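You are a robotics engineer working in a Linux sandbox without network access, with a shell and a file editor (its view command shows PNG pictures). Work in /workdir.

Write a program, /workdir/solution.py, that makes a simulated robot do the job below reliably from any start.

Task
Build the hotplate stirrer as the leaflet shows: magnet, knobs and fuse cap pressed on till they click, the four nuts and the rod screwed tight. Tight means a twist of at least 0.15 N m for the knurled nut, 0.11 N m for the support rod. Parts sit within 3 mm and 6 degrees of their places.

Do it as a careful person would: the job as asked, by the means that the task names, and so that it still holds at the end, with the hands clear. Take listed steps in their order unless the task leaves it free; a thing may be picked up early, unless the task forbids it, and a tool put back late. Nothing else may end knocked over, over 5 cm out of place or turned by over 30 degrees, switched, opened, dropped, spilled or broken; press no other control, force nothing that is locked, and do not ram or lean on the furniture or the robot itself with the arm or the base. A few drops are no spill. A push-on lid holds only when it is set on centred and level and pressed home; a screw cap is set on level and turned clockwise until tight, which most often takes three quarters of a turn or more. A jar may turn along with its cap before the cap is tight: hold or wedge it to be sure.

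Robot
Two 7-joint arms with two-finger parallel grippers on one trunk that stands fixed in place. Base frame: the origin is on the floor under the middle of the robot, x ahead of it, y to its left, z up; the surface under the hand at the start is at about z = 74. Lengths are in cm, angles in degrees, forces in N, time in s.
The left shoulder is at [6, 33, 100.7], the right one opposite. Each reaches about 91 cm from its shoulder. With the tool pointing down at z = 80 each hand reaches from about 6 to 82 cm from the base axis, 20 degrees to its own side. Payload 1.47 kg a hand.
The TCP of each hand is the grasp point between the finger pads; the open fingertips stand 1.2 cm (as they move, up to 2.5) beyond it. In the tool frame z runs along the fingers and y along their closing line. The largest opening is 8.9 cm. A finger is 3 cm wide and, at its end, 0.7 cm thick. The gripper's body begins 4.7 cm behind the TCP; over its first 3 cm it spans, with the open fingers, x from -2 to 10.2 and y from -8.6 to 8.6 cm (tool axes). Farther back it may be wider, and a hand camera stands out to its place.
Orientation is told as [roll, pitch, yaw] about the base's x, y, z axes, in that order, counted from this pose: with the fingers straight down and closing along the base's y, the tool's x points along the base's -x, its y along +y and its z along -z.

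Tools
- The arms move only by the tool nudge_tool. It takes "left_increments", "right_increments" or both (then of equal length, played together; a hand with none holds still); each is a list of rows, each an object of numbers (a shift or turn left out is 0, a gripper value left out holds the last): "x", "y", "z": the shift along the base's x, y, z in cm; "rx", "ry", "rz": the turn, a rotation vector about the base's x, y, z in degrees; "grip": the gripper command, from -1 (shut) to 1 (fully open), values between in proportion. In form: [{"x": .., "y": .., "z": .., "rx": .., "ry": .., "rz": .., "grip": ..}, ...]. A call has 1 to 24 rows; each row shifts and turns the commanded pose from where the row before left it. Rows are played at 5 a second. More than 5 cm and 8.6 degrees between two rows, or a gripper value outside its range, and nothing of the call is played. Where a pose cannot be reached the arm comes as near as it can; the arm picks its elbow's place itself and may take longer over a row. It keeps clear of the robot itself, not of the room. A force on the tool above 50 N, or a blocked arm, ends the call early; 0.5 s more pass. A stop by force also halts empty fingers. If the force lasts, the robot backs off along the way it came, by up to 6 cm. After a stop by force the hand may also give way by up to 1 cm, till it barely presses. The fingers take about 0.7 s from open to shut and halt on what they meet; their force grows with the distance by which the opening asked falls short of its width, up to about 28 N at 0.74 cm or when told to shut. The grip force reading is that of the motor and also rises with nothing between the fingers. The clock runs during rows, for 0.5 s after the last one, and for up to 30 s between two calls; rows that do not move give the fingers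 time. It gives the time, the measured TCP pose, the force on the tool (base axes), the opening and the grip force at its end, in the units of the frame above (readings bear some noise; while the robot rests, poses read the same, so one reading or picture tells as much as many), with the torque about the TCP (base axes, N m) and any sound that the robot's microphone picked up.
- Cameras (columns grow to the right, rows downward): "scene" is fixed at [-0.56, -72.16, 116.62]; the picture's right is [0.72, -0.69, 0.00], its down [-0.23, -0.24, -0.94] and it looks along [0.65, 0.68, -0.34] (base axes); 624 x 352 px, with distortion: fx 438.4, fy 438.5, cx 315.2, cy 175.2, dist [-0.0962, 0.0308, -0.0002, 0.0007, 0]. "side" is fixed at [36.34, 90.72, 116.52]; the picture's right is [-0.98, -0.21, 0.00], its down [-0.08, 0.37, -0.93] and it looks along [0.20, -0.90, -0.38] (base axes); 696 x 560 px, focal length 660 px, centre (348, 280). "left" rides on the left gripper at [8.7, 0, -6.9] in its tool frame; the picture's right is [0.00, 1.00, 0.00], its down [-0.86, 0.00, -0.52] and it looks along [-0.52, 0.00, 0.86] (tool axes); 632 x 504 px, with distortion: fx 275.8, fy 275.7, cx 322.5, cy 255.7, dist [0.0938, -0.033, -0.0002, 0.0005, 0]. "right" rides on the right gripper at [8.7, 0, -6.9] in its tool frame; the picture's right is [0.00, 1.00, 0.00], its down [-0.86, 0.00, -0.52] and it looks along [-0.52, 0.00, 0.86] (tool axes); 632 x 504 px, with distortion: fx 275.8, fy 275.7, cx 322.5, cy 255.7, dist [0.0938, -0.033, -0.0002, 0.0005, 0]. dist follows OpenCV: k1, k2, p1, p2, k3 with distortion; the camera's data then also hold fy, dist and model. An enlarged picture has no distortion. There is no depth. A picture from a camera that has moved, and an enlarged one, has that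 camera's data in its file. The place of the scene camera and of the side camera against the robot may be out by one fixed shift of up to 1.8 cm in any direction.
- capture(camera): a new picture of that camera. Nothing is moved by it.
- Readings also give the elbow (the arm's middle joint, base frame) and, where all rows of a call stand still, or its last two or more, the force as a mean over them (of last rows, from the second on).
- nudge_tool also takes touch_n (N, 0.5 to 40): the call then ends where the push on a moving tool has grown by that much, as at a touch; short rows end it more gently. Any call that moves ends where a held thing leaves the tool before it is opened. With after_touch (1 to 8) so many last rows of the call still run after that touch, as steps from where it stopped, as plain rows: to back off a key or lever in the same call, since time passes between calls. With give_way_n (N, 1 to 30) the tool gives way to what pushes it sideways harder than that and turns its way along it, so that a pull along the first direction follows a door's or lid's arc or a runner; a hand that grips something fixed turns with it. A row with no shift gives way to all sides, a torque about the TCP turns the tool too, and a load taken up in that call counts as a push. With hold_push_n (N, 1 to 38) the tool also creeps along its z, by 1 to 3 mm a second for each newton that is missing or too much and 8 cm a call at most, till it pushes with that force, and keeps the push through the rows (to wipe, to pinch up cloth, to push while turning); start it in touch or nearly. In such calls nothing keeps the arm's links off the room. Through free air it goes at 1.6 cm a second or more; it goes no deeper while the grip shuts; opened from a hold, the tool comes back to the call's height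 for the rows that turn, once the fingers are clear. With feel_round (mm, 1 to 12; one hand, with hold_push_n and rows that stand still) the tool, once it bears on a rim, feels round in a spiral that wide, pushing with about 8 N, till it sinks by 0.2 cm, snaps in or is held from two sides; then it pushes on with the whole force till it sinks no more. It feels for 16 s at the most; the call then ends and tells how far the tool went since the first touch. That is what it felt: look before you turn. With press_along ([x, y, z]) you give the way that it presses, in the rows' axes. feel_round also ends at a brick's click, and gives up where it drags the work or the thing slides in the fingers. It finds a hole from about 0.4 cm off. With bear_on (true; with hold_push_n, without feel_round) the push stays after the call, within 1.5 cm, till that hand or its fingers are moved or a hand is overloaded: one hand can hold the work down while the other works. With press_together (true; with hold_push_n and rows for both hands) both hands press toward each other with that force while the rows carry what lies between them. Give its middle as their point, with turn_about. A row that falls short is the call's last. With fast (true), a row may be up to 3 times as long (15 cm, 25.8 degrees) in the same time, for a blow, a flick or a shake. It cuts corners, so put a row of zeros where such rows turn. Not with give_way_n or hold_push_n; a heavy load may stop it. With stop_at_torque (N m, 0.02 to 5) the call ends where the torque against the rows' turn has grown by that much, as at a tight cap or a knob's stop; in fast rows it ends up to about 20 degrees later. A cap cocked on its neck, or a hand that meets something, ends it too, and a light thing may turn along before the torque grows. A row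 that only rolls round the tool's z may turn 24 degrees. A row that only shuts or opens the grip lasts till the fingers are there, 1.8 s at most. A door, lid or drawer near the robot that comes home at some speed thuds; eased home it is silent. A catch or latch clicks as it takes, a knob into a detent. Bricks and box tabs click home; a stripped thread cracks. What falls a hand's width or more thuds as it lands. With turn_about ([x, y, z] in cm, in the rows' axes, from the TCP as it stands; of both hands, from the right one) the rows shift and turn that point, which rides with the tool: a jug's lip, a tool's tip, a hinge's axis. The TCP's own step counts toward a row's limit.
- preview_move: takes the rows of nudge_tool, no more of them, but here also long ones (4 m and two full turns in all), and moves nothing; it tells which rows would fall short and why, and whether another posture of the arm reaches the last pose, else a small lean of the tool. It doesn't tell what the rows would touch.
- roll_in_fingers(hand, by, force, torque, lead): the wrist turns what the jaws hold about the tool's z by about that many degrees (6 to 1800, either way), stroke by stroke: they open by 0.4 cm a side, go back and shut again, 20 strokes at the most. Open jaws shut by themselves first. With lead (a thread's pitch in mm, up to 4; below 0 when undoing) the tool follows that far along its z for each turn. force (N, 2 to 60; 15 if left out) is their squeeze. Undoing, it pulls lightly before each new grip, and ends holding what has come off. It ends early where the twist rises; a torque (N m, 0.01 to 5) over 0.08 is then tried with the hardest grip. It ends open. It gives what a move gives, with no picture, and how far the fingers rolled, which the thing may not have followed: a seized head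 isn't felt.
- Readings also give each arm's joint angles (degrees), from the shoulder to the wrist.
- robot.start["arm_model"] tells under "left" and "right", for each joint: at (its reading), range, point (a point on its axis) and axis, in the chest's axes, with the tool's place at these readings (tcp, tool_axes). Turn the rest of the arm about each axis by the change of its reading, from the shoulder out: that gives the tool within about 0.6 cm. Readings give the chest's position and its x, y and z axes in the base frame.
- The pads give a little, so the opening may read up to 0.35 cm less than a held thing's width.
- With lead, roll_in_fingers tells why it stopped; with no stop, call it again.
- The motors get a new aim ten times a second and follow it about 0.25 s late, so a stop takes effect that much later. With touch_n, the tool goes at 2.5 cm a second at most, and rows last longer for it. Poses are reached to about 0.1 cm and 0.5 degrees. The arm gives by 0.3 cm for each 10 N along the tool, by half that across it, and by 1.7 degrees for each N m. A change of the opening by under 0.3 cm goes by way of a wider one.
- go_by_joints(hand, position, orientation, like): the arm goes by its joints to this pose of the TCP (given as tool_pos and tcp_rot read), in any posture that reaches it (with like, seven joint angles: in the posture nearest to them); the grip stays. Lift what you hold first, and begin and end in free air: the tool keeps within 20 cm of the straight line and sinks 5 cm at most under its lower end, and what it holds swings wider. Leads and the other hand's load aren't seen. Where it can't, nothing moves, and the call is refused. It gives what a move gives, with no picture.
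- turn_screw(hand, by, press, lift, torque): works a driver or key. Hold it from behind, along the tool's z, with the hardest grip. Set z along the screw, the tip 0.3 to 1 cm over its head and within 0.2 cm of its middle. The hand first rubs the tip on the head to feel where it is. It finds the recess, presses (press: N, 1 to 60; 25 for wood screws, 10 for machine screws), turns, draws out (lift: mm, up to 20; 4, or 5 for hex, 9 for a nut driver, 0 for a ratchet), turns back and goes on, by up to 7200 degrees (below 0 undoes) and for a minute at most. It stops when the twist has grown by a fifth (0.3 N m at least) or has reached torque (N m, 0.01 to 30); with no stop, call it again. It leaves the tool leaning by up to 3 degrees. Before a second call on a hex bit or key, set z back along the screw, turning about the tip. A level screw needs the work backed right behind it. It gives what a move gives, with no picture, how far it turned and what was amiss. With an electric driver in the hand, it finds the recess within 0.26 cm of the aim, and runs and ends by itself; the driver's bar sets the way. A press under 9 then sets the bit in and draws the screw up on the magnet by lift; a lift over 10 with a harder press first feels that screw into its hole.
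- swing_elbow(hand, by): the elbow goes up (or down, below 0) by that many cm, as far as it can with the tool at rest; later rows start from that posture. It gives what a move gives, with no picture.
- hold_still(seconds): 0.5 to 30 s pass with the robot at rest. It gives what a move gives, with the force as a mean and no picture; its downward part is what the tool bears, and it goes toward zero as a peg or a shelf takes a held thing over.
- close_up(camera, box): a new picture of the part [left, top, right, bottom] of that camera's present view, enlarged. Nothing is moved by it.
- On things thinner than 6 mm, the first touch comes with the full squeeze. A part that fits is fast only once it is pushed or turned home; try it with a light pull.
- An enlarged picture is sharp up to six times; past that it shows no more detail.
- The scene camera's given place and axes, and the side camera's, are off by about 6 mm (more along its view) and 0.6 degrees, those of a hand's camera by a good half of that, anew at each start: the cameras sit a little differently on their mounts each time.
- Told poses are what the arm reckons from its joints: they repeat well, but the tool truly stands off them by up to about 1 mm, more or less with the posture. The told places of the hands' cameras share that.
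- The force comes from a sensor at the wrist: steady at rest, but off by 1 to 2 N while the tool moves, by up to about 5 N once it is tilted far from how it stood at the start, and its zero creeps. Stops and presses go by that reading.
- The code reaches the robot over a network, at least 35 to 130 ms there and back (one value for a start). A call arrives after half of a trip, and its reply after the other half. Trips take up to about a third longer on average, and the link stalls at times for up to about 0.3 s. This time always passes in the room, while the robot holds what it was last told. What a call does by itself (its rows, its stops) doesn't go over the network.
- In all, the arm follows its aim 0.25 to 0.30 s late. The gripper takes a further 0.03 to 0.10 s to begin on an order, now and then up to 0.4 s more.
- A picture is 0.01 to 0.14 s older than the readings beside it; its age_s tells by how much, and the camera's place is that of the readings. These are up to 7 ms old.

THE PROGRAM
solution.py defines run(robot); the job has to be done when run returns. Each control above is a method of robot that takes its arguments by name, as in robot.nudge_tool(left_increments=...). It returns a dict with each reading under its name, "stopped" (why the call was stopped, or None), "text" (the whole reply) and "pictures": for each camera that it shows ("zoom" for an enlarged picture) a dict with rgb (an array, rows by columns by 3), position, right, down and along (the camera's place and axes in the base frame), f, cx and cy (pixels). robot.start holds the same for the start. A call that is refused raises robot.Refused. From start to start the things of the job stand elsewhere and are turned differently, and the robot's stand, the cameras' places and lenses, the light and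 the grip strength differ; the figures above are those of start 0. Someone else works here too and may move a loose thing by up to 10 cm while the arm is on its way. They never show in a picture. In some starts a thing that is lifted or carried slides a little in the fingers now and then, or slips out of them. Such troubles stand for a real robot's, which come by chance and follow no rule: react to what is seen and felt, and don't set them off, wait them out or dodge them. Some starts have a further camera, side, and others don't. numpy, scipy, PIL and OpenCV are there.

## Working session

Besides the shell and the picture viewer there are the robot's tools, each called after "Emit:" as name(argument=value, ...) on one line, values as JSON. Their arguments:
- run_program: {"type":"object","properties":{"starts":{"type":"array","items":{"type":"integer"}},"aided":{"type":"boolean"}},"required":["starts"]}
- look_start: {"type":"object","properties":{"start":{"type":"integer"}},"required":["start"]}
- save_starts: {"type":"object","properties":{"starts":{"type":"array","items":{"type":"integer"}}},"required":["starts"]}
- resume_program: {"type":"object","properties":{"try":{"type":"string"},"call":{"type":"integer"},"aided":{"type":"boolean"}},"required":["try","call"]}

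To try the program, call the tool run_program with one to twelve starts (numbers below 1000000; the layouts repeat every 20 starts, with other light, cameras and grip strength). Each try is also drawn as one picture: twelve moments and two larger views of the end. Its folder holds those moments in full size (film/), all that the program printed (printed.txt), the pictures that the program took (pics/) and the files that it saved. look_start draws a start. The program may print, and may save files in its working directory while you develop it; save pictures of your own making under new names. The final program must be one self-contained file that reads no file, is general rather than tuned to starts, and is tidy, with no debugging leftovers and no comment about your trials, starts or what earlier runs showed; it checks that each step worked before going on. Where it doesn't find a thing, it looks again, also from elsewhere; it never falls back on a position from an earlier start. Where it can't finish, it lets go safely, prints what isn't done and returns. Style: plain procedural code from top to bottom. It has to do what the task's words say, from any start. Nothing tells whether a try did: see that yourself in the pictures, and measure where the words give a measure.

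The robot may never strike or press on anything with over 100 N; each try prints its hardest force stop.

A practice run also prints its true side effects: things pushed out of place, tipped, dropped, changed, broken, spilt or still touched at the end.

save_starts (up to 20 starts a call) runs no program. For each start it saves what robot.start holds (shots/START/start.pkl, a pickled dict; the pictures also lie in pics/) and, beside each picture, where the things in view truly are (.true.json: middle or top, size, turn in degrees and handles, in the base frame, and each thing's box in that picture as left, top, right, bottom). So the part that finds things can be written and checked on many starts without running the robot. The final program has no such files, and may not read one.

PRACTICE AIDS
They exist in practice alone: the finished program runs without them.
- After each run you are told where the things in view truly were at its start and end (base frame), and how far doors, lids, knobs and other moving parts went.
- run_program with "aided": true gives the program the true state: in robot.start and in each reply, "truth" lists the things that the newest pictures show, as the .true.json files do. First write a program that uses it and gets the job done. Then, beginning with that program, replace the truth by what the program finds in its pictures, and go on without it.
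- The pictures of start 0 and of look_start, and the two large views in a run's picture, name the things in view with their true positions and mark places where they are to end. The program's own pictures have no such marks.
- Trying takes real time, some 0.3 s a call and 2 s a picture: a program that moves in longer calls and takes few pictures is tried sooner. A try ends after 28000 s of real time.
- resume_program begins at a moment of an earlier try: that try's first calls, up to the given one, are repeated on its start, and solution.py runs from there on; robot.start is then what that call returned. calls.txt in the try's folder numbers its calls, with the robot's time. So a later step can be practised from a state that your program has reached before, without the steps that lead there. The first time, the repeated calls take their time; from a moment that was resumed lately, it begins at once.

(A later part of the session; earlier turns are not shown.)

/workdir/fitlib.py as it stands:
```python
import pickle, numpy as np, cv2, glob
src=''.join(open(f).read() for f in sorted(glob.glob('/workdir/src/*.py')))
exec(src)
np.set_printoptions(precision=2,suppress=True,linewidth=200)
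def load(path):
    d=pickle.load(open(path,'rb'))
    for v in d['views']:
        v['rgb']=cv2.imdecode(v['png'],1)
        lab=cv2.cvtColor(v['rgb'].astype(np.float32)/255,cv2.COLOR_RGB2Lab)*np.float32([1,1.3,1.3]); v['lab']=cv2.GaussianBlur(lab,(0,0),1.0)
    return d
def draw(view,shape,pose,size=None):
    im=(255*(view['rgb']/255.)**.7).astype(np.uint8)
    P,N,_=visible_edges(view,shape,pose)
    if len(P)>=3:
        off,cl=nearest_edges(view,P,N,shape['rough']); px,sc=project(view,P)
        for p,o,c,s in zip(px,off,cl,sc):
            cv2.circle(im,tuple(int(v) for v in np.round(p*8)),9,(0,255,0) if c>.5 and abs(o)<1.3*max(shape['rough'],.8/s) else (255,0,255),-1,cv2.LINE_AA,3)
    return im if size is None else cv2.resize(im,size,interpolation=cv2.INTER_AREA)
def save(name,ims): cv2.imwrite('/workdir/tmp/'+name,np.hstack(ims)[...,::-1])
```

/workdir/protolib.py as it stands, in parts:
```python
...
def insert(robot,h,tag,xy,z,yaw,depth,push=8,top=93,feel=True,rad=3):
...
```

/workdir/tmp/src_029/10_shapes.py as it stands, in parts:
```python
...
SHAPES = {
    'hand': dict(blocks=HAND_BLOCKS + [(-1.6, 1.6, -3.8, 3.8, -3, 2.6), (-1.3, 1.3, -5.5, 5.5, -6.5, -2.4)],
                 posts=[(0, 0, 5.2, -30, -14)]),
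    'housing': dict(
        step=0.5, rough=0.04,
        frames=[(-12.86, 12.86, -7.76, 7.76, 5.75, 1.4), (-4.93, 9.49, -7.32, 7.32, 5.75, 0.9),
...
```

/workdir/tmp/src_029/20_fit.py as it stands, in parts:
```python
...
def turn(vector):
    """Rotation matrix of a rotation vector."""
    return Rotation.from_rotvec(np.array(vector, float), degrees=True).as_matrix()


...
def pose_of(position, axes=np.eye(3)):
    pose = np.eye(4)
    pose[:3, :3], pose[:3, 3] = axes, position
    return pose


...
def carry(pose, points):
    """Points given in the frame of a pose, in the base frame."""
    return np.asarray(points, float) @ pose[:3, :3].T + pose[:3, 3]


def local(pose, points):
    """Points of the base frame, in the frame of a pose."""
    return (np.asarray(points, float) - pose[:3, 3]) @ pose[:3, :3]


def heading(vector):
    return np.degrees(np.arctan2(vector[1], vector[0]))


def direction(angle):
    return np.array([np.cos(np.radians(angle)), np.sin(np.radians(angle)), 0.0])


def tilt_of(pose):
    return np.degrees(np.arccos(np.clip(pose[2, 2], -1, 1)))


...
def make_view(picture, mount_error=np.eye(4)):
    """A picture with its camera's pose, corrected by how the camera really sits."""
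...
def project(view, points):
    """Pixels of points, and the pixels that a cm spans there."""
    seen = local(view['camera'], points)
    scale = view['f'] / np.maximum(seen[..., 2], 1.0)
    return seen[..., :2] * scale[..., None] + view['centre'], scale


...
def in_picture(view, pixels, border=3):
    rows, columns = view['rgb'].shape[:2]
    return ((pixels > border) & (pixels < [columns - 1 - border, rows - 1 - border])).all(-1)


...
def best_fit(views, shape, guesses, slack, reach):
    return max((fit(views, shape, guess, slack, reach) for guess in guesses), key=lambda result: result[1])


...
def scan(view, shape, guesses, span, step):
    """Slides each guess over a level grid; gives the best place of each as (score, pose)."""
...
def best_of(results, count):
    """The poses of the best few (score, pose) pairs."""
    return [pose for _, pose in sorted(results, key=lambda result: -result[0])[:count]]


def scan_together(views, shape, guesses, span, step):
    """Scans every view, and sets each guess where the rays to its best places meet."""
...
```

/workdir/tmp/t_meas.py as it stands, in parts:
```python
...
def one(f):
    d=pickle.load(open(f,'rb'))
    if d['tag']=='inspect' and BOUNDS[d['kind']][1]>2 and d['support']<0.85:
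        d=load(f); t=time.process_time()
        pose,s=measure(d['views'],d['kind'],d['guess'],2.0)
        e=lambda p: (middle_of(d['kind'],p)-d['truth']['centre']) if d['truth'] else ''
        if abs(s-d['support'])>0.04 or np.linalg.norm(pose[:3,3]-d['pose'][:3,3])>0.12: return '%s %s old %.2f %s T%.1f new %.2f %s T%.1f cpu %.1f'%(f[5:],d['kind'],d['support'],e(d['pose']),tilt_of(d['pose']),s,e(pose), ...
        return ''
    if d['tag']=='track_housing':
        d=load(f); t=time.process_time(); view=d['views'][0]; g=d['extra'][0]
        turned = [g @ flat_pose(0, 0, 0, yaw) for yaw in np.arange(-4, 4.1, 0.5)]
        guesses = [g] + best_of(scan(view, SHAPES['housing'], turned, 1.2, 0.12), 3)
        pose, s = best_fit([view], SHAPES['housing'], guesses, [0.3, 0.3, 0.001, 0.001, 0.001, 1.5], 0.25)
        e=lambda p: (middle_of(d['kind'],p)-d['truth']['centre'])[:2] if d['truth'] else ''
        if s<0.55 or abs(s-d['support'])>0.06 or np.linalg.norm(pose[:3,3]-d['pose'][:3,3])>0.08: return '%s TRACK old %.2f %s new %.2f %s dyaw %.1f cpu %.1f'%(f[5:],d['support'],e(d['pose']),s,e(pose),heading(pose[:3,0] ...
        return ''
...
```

```bash
cd /workdir; cat > tmp/t_rod.py <<'E'
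import sys; sys.path.insert(0,'/workdir')
from fitlib import *
for f in sorted(glob.glob('runs/029_start*/fits/*inspect_rod.jpg')):
    d=load(f.replace('_inspect_rod.jpg','.pkl'))
    views=d['views']
    mat=d['pose'][:3,3].copy(); 
    g=[]
    base=d['guess']-[0,0,10.55]; base[2]=74.6
    guesses=[pose_of(base, turn(t*direction(w))) for t in (0,2,4,6,8,10) for w in np.linspace(0,360,max(1,3*t),endpoint=False)]
    res=scan_together(views,SHAPES['rod'],guesses,1.2,0.15)
    p,s=best_fit(views,SHAPES['rod'],best_of(res,6),[.5,.5,.5,3,3,3],0.3)
    print(f[5:],'old %.2f'%d['support'],'new %.2f'%s,p[:3,3],'tilt %.1f toward %.0f'%(tilt_of(p),heading(p[:3,2])))
E
python3 tmp/t_rod.py; python3 - <<'E'
import cv2,numpy as np,glob
fs=sorted(glob.glob('/workdir/runs/029_start1013/film/*.png'))
ims=[cv2.imread(f) for f in fs]
print(ims[0].shape)
E
```

```text
029_start1000/fits/121_inspect_rod.jpg old 0.80 new 0.83 [47.6  18.3  74.75] tilt 0.1 toward -128
029_start1002/fits/101_inspect_rod.jpg old 0.74 new 0.81 [52.51 19.38 74.87] tilt 0.2 toward 87
029_start1003/fits/107_inspect_rod.jpg old 0.80 new 0.79 [45.13 29.23 74.86] tilt 0.0 toward -29
029_start1004/fits/114_inspect_rod.jpg old 0.73 new 0.77 [40.46 12.24 74.8 ] tilt 0.2 toward 7
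029_start1007/fits/089_inspect_rod.jpg old 0.82 new 0.82 [57.    7.61 74.81] tilt 0.1 toward 49
029_start1009/fits/096_inspect_rod.jpg old 0.77 new 0.80 [50.51 17.5  74.77] tilt 0.2 toward -26
029_start1010/fits/089_inspect_rod.jpg old 0.83 new 0.83 [49.77  6.53 74.77] tilt 0.1 toward -31
029_start1012/fits/085_inspect_rod.jpg old 0.84 new 0.84 [39.   12.58 74.76] tilt 0.1 toward -144
029_start1013/fits/096_inspect_rod.jpg old 0.30 new 0.87 [59.36 13.04 74.91] tilt 9.6 toward -3
029_start1013/fits/097_inspect_rod.jpg old 0.50 new 0.81 [59.29 12.97 74.97] tilt 9.8 toward -2
029_start1013/fits/098_inspect_rod.jpg old 0.29 new 0.87 [59.38 13.02 74.87] tilt 9.6 toward -2
029_start1013/fits/099_inspect_rod.jpg old 0.26 new 0.82 [59.31 12.99 74.94] tilt 9.8 toward -2
029_start1013/fits/100_inspect_rod.jpg old 0.25 new 0.88 [59.35 13.01 74.97] tilt 9.6 toward -3
029_start1017/fits/088_inspect_rod.jpg old 0.85 new 0.82 [48.54  8.6  74.7 ] tilt 0.1 toward 147
029_start1019/fits/091_inspect_rod.jpg old 0.84 new 0.86 [55.02 17.83 74.71] tilt 0.2 toward 27
(400, 640, 3)
```

View /workdir/runs/029_start1013/film.png

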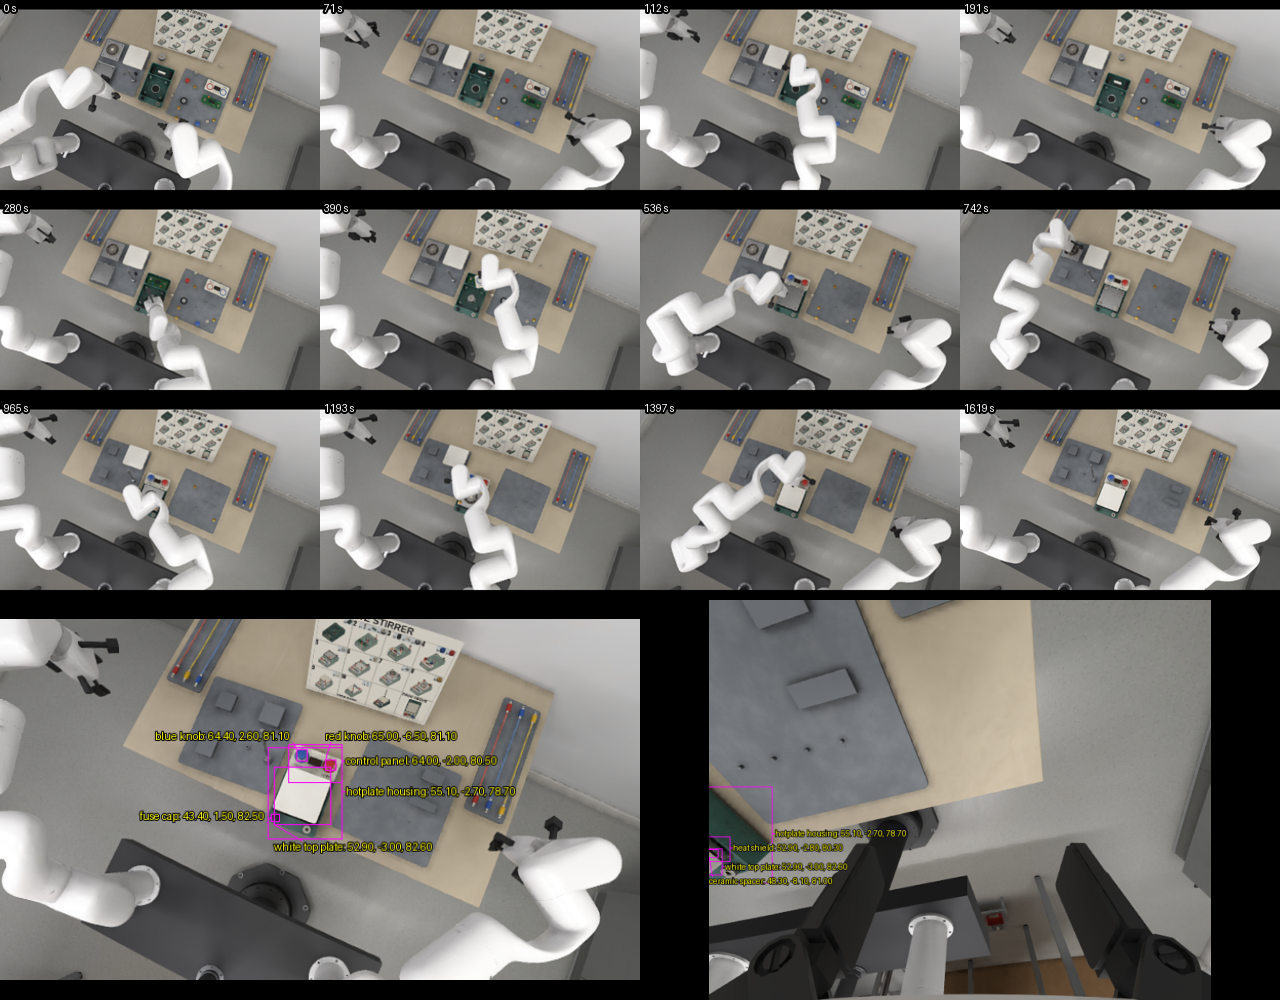

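```bash
cd /workdir; ls runs/029_start1013/pics | head -8; cat runs/029_start1013/pics/$(ls runs/029_start1013/pics | grep json | sed -n 10p); cat tmp/t_surv.py; cat src/50_move.py
```

```text
000_left.json
000_left.png
000_right.json
000_right.png
000_scene.json
000_scene.png
000_side.json
000_side.png
{"position": [29.23, -23.41, 110.89], "right": [-0.0347, 0.9994, 0.0051], "down": [0.8543, 0.027, 0.5191], "along": [0.5187, 0.0223, -0.8547], "f": 290.2, "cx": 323.2, "cy": 255.4, "age_s": 0.039}import sys,json; sys.path.insert(0,'/workdir')
from fitlib import *
from PIL import Image
run=sys.argv[1]; P=np.array(eval(sys.argv[2])); 
ims=[];vs=[]
for f in sorted(glob.glob('runs/%s/pics/*_zoom.json'%run)):
    j=json.load(open(f))
    if j['f']>300 or j['position'][2]<104: continue
    j['rgb']=np.array(Image.open(f[:-4]+'png').convert('RGB'))
    v=make_view(j); px,s=project(v,P)
    if in_picture(v,px,10) and int(f.split('/')[-1][:3])>=int(sys.argv[3]):
        x,y=px.astype(int); c=cv2.copyMakeBorder(v['rgb'],40,40,40,40,0)[y:y+80,x:x+80]
        c=cv2.resize(c,(240,240),interpolation=cv2.INTER_CUBIC); cv2.putText(c,f.split('/')[-1][:3],(3,20),0,.7,(255,0,0),2); ims.append(c)
while len(ims)%6: ims.append(ims[0]*0)
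cv2.imwrite('tmp/a.png',np.vstack([np.hstack(ims[i:i+6]) for i in range(0,min(24,len(ims)),6)])[...,::-1])


# ---------------------------------------------------------------- moving and looking

def note(job, reply):
    """Keeps the readings of a reply, and whether the last click heard was one that holds."""
    job['read'].update({name: value for name, value in reply.items() if name.startswith(('left_', 'right_'))})
    for sound in re.findall(r'snap|pop', ' '.join(line for line in reply['text'].split('\n') if line.startswith('heard'))):
        job['clicked'] = sound == 'snap'
    return reply


def tool_of(job, hand):
    axes = Rotation.from_euler('xyz', job['read'][hand + '_tcp_rot'], degrees=True).as_matrix() @ DOWN
    return pose_of(job['read'][hand + '_tool_pos'], axes)


def width_of(job, hand):
    return float(np.clip(job['read'][hand + '_width'], 0, 8.88))


def grip_row(width):
    return {'grip': float(np.clip(width / 4.44 - 1, -1, 1))}


def held_by(job, hand):
    return job['held'] if job['held'] and job['held']['hand'] == hand else None


def let_fall(job, thing):
    """Notes that a thing has fallen, and lies somewhere round the place below."""
    points = surface(SHAPES[thing['kind']], 1.0, 0)
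    while room_at(all_but(job, thing), carry(thing['pose'], points[:, :3]), points[:, 3]).min() > 0.3:
        thing['pose'] = shifted(thing['pose'], [0, 0, -0.25])
    thing['fallen'] = True


def play(job, hand, rows, **options):
    """Plays any number of rows. Tells whether they were stopped, and raises where a carried thing is lost."""
    held = held_by(job, hand)
    for done in range(0, len(rows), 24):
        reply = note(job, job['robot'].nudge_tool(**{hand + '_increments': rows[done:done + 24]}, **options))
        if held:
            held['thing']['pose'] = tool_of(job, hand) @ held['pose']
            if width_of(job, hand) < held['width'] - 0.3 or 'left the tool' in (reply['stopped'] or ''):
                job['held'] = None
                let_fall(job, held['thing'])
                raise RuntimeError(f"the {held['thing']['kind']} has left the fingers")
        if reply['stopped']:
            return True
    return False


def rows_along(poses):
    steps = [np.r_[b[:3, 3] - a[:3, 3], turn_vector(b[:3, :3] @ a[:3, :3].T)] for a, b in zip(poses, poses[1:])]
    return [dict(zip(('x', 'y', 'z', 'rx', 'ry', 'rz'), map(float, step))) for step in steps]


def between(start, goal, step, angle=8.0, roll=None):
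    """The poses on the straight way to a goal. The tool rolls about its z by the amount nearest to the given one."""
    swing = np.cross(start[:3, 2], goal[:3, 2])
    swing = swing / (np.linalg.norm(swing) + 1e-9) * np.degrees(np.arccos(np.clip(start[:3, 2] @ goal[:3, 2], -1, 1)))
    least = heading((turn(swing) @ start[:3, :3]).T @ goal[:3, 0])
    roll = least if roll is None else roll + wrapped(least - roll)
    shift = goal[:3, 3] - start[:3, 3]
    count = int(max(1, np.ceil(np.linalg.norm(shift) / step), np.ceil(np.hypot(roll, np.linalg.norm(swing)) / angle)))
    return [pose_of(start[:3, 3] + share * shift, turn(share * swing) @ start[:3, :3] @ turn([0, 0, share * roll]))
            for share in np.arange(1, count + 1) / count]


def move_to(job, hand, goal, step=2.0, angle=6.0, **options):
    start = tool_of(job, hand)
    return play(job, hand, rows_along([start] + between(start, goal, step, angle)), **options)


def shift_by(job, hand, shift, step=2.0, **options):
    count = int(np.clip(np.ceil(np.linalg.norm(shift) / step), 1, 24))
    return play(job, hand, [dict(zip('xyz', map(float, np.array(shift) / count)))] * count, **options)


def settle(job, hand, goal, point=(0, 0, 0)):
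    """Brings the tool to a pose, and a point of its frame above all, as nearly as the arm can."""
    for _ in range(3):
        tool = tool_of(job, hand)
        if np.linalg.norm(carry(tool, point) - carry(goal, point)) < 0.06 and off_by(tool, goal) < 0.13:
            break
        move_to(job, hand, goal)


def within_reach(job, hand, tool):
    """A pose, drawn in toward the shoulder as far as the arm's length asks."""
    for _ in range(3):
        inward = (job['shoulder'][hand] - wrist_of(job, hand, tool)) * [1, 1, 0]
        lack = np.linalg.norm(job['shoulder'][hand] - wrist_of(job, hand, tool)) - ARM_LENGTH + 0.8
        tool = shifted(tool, max(lack, 0) * inward / np.linalg.norm(inward))
    return tool


def off_by(pose, goal):
    """How far a pose is off its goal; a degree counts as 2 mm."""
    return np.linalg.norm(pose[:3, 3] - goal[:3, 3]) + 0.2 * np.linalg.norm(turn_vector(pose[:3, :3] @ goal[:3, :3].T))


def wound_now(job, hand):
    """The hand's present winding. It lies beyond 0 or 360 where the elbow is swung to make up for it."""
    last_joint = job['read'][hand + '_joint angles'][6] + 180
    return last_joint + wrapped(winding(job, hand, tool_of(job, hand)) - last_joint)


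def route(job, hand, goal, width, roll):
    """The legs of a free way to a pose: straight, or else up and across, and then down, at the lowest clear height."""
    start, held = tool_of(job, hand), held_by(job, hand)
    points = np.vstack([hand_points(opening) for opening in {width_of(job, hand), width}])
    if held:
        load = surface(SHAPES[held['thing']['kind']], 1.0, 0.2)
        points = np.vstack([points, np.column_stack([carry(held['pose'], load[:, :3]), load[:, 3]])])
    things = all_but(job, held and held['thing']) + [dict(kind='hand', pose=tool_of(job, OTHER[hand]))]
    for height in [0] + list(np.arange(max(start[2, 3], goal[2, 3]), 116, 2.5)):
        up, over = [shifted(end, [0, 0, max(0, height - end[2, 3])]) for end in (start, goal)]
        across = [within_reach(job, hand, pose) for pose in between(up, over, 3.0, 7.5, roll)]
        if all(arm_room(job, hand, pose, points, things).min() > 1.0 for pose in across[:None if height else -1]):
            break
    rise = [within_reach(job, hand, pose) for pose in between(start, up, 3.0)] if up[2, 3] > start[2, 3] else []
    if over[2, 3] <= goal[2, 3]:
        return [rise + rise[-1:] + across + [goal]]
    return [rise + rise[-1:] + across, [within_reach(job, hand, pose) for pose in between(over, goal, 2.5)] + [goal]]


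def follow(job, hand, poses, width=None):
    """Moves through some poses. Tells whether the tool got to the last one."""
    rows = rows_along([tool_of(job, hand)] + poses)
    if width is not None:
        rows[min(2, len(rows) - 1)].update(grip_row(width))
    if play(job, hand, rows):
        raise RuntimeError(f'the {hand} arm met something')
    return off_by(tool_of(job, hand), poses[-1]) < 1.0


def cramped(job, hand):
    """Whether the shoulder has turned over, or the elbow has sunk to one side."""
    joints, tool = job['read'][hand + '_joint angles'], tool_of(job, hand)
    inward = -SIDE[hand] * heading(tool[:3, 3] - job['shoulder'][hand])
    return abs(joints[0] - inward) > 80 or (abs(joints[4]) > 80 and tilt_of(tool) > 150)


def rest_pose(job, hand, outward=25.0, wound=100.0, height=104.0):
    place = job['shoulder'][hand] * [1, 1, 0] + 56 * direction(SIDE[hand] * outward) + [0, 0, height]
    return pointing_down(job, hand, place, wound)


def ease(job, hand, goal):
    """Rises over all things, and swings the arm into its plain posture, elbow on top, on the way to a goal."""
    held, tool = held_by(job, hand), tool_of(job, hand)
    tops = [carry(thing['pose'], [0, 0, BOUNDS[thing['kind']][5]])[2] for thing in all_but(job, held and held['thing'])
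            if thing['kind'] in COUNTS]
    height = max([96] + tops) + 8 if not held else max(104, max(tops) + 6 + np.linalg.norm(held['pose'][:3, 3]))
    if tool[2, 3] < height - 1:
        follow(job, hand, [within_reach(job, hand, pose) for pose in between(tool, shifted(tool, [0, 0, height - tool[2, 3]]), 3.0)])
    outward, wound = SIDE[hand] * heading(goal[:3, 3] - job['shoulder'][hand]), np.clip(winding(job, hand, goal), 15, 345)
    poses = [rest_pose(job, hand, angle, wound, height) for angle in (outward, outward / 2 + 12, 25)]
    for pose in [pose for pose in poses[:2] if gap(pose[:3, 3], tool_of(job, OTHER[hand])[:3, 3]) > 35] + poses[2:]:
        orientation = Rotation.from_matrix(pose[:3, :3] @ DOWN).as_euler('xyz', degrees=True).tolist()
        like = np.array([-SIDE[hand] * heading(pose[:3, 3] - job['shoulder'][hand]), 20, 0, 85, 0, 75, wound - 180]).tolist()
        with suppress(job['robot'].Refused):
            return note(job, job['robot'].go_by_joints(hand=hand, position=pose[:3, 3].tolist(), orientation=orientation, like=like))
    with suppress(job['robot'].Refused):
        note(job, job['robot'].swing_elbow(hand=hand, by=20))


def travel(job, hand, goal, width=None):
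    """Goes to a pose through free air, and sets the opening on the way."""
    for again in (False, True):
        if again or cramped(job, hand):
            ease(job, hand, goal)
        roll = SIDE[hand] * (wound_now(job, hand) - winding(job, hand, goal))
        legs = route(job, hand, goal, width or width_of(job, hand), roll)
        if all(follow(job, hand, leg, width) and (again or not cramped(job, hand)) for leg in legs):
            return
    raise RuntimeError(f'the {hand} arm did not get to {goal[:3, 3].round()}')


def park(job, hand):
    goal = rest_pose(job, hand, wound=np.clip(wound_now(job, hand), 30, 330))
    if gap(tool_of(job, hand)[:3, 3], goal[:3, 3]) > 3:
        travel(job, hand, goal)


def take_turn(job, hand):
    """Gets the other hand out of this one's way."""
    job['hand'] = OTHER[hand]
    park(job, OTHER[hand])
    job['hand'] = hand


def look(job, hand, middle=None, radius=None, subject=None):
    """A view from a hand's camera: all of it, or enlarged round a point. It knows what may hide the subject."""
    lens = job['lens'][hand]
    size = np.array(lens['rgb'].shape[1::-1], float)
    centre, half = size / 2, size / 2
    if middle is not None:
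        seen = local(tool_of(job, hand) @ job['camera'][hand] @ job['camera_error'][hand], middle)
        flat = seen[:2] / max(seen[2], 1.0)
        half = half * np.clip(2 * lens['f'] * radius / max(seen[2], 1.0) / size[1], 1 / 6, 1)
        centre = np.clip(lens['f'] * flat * (1 + lens['dist'][0] * min(flat @ flat, 1)) + [lens['cx'], lens['cy']], half, size - half)
    box = np.clip(np.r_[centre - half, centre + half].round(), 0, np.r_[size, size])
    picture = note(job, job['robot'].close_up(camera=hand, box=[int(edge) for edge in box]))['pictures']['zoom']
    view = make_view(picture, job['camera_error'][hand])
    view['tool'] = make_view(picture)['camera'] @ np.linalg.inv(job['camera'][hand])
    own = dict(blocks=finger_shape(width_of(job, hand))['blocks'] + HAND_BLOCKS[:2])
    near = [thing for thing in all_but(job, subject) if middle is None or gap(thing['pose'][:3, 3], middle) < radius + 16]
    view['hidden_by'] = [(own, view['tool'])] + [(SHAPES[thing['kind']], thing['pose']) for thing in near
                                                 if not thing['kind'].endswith('mat')]
    return view


def viewpoints(job, hand, thing, distance):
    """Two free tool poses from which the hand's camera sees a thing well, and from different sides."""
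    middle = middle_of(thing['kind'], thing['pose'])
    bounds = BOUNDS[thing['kind']]
    marks = carry(thing['pose'], [[0.7 * x, 0.7 * y, 0.3 + 0.6 * z] for x in bounds[:2] for y in bounds[2:4] for z in bounds[4:]])
    others = [other for other in all_but(job, thing) if gap(other['pose'][:3, 3], middle) < 22 and other['pose'][2, 3] < middle[2] + 9]
    options = []
    for lean, back, wound in product((0, 25, 50), (0, 7, 14), range(20 + 10 * (job['setbacks'] % 3), 341, 30)):
        tool = pointing_down(job, hand, middle, wound, lean) @ pose_of([0, 0, -distance - back])
        if spare_reach(job, hand, tool) > 2:
            eye = (tool @ job['camera'][hand])[:3, 3]
            hidden = np.any([behind(SHAPES[other['kind']], other['pose'], marks, eye, 0.1) for other in others] or [[False]], 0)
            options.append((lean / 30 + back / 7 + 4 * hidden.mean(), wound, eye, tool))
    points, chosen = hand_points(width_of(job, hand)), []
    last_wound, last_eye = wound_now(job, hand), np.zeros(3)
    for _ in range(2):
        for _, wound, eye, tool in sorted(options, key=lambda option: option[0] + abs(option[1] - last_wound) / 200):
            if np.linalg.norm(eye - last_eye) > 7 and arm_room(job, hand, tool, points, job['things']).min() > 1.2:
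                chosen.append(tool)
                last_wound, last_eye = wound, eye
                break
    return chosen
```

```bash
cd /workdir; cat > tmp/t_rodtime.py <<'E'
import sys,json; sys.path.insert(0,'/workdir')
from fitlib import *
from PIL import Image
run='029_start1013'
up=pose_of([59.35,13.0,74.7]); le=pose_of([59.35,13.0,74.9],turn(9.7*direction(88)))
for f in sorted(glob.glob('runs/%s/pics/*_zoom.json'%run)):
    j=json.load(open(f)); j['rgb']=np.zeros((504,632,3),np.uint8)
    v=dict(camera=pose_of(j['position'], np.column_stack([j['right'], j['down'], j['along']])),f=j['f'],centre=np.array([j['cx'],j['cy']]),rgb=j['rgb'])
    if in_picture(v,project(v,carry(up,[0,0,12]))[0],10) and local(v['camera'],carry(up,[0,0,12]))[2]>3:
        j['rgb']=np.array(Image.open(f[:-4]+'png').convert('RGB')); v=make_view(j)
        a=best_fit([v],SHAPES['rod'],best_of(scan(v,SHAPES['rod'],[up],0.5,0.1),1),[.2,.2,.2,.5,.5,.5],0.2)[1]
        b=best_fit([v],SHAPES['rod'],best_of(scan(v,SHAPES['rod'],[le],0.5,0.1),1),[.2,.2,.2,.5,.5,.5],0.2)[1]
        print(f.split('/')[-1],'up %.2f lean %.2f'%(a,b),np.round(j['position']))
E
python3 tmp/t_rodtime.py | awk '{print}' | head -70; head -5 runs/029_start1013/calls.txt
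```

```text
006_zoom.json up 0.41 lean 0.35 [ 29.  23. 111.]
007_zoom.json up 0.73 lean 0.47 [ 29.  23. 111.]
010_zoom.json up 0.81 lean 0.29 [ 51.  22. 111.]
012_zoom.json up 0.80 lean 0.31 [ 49.  23. 107.]
017_zoom.json up 0.83 lean 0.43 [ 29. -23. 111.]
025_zoom.json up 0.84 lean 0.28 [ 53.  -4. 104.]
036_zoom.json up 0.83 lean 0.49 [ 35.   5. 109.]
039_zoom.json up 0.81 lean 0.39 [ 72.   9. 114.]
048_zoom.json up 0.85 lean 0.36 [ 35.  -5. 109.]
051_zoom.json up 0.75 lean 0.40 [ 72.  -9. 114.]
067_zoom.json up 0.61 lean 0.42 [ 61.  -9. 103.]
070_zoom.json up 0.67 lean 0.43 [ 53. -11. 103.]
170_zoom.json up 0.97 lean 0.47 [ 57.   9. 100.]
325_zoom.json up 0.84 lean 0.40 [44.  3. 94.]
326_zoom.json up 0.87 lean 0.43 [44.  3. 94.]
440_zoom.json up 0.81 lean 0.34 [63.  9. 95.]
708_zoom.json up 0.83 lean 0.42 [55. 11. 94.]
807_zoom.json up 0.38 lean 0.61 [61.  7. 95.]
821_zoom.json up 0.39 lean 0.68 [ 59.  -9. 107.]
841_zoom.json up 0.29 lean 0.53 [ 59.  -9. 107.]
850_zoom.json up 0.33 lean 0.39 [ 59.  -9. 107.]
857_zoom.json up 0.39 lean 0.68 [ 59.  -9. 107.]
861_zoom.json up 0.25 lean 0.90 [ 67.   8. 110.]
863_zoom.json up 0.34 lean 0.86 [ 59.   4. 110.]
865_zoom.json up 0.79 lean 0.85 [ 25.  23. 111.]
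867_zoom.json up 0.38 lean 0.86 [ 47.  21. 111.]
869_zoom.json up 0.47 lean 0.84 [ 45.  22. 107.]
873_zoom.json up 0.40 lean 0.87 [ 25. -25. 111.]
881_zoom.json up 0.65 lean 0.81 [ 52.  13. 110.]
883_zoom.json up 0.29 lean 0.80 [ 56.   5. 110.]
892_zoom.json up 0.45 lean 0.64 [ 38.   1. 109.]
894_zoom.json up 0.24 lean 0.87 [ 74.   5. 114.]
901_zoom.json up 0.35 lean 0.77 [ 38.  -9. 109.]
906_zoom.json up 0.20 lean 0.91 [ 68.   9. 110.]
908_zoom.json up 0.32 lean 0.84 [ 60.   4. 110.]
910_zoom.json up 0.46 lean 0.37 [ 33.  26. 111.]
912_zoom.json up 0.38 lean 0.80 [ 55.  25. 111.]
919_zoom.json up 0.36 lean 0.83 [ 33. -21. 111.]
926_zoom.json up 0.66 lean 0.85 [ 52.  13. 109.]
928_zoom.json up 0.28 lean 0.79 [ 56.   6. 109.]
934_zoom.json up 0.52 lean 0.74 [ 31.   8. 109.]
936_zoom.json up 0.47 lean 0.98 [ 69.  12. 114.]
943_zoom.json up 0.32 lean 0.49 [ 31.  -3. 109.]
945_zoom.json up 0.26 lean 0.88 [ 68.  -6. 114.]
948_zoom.json up 0.25 lean 0.88 [ 68.   8. 109.]
950_zoom.json up 0.22 lean 0.85 [ 60.   4. 109.]
1 3.5 s nudge_tool
2 6.9 s go_by_joints
3 7.8 s nudge_tool
4 9.4 s nudge_tool
5 9.5 s close_up
```

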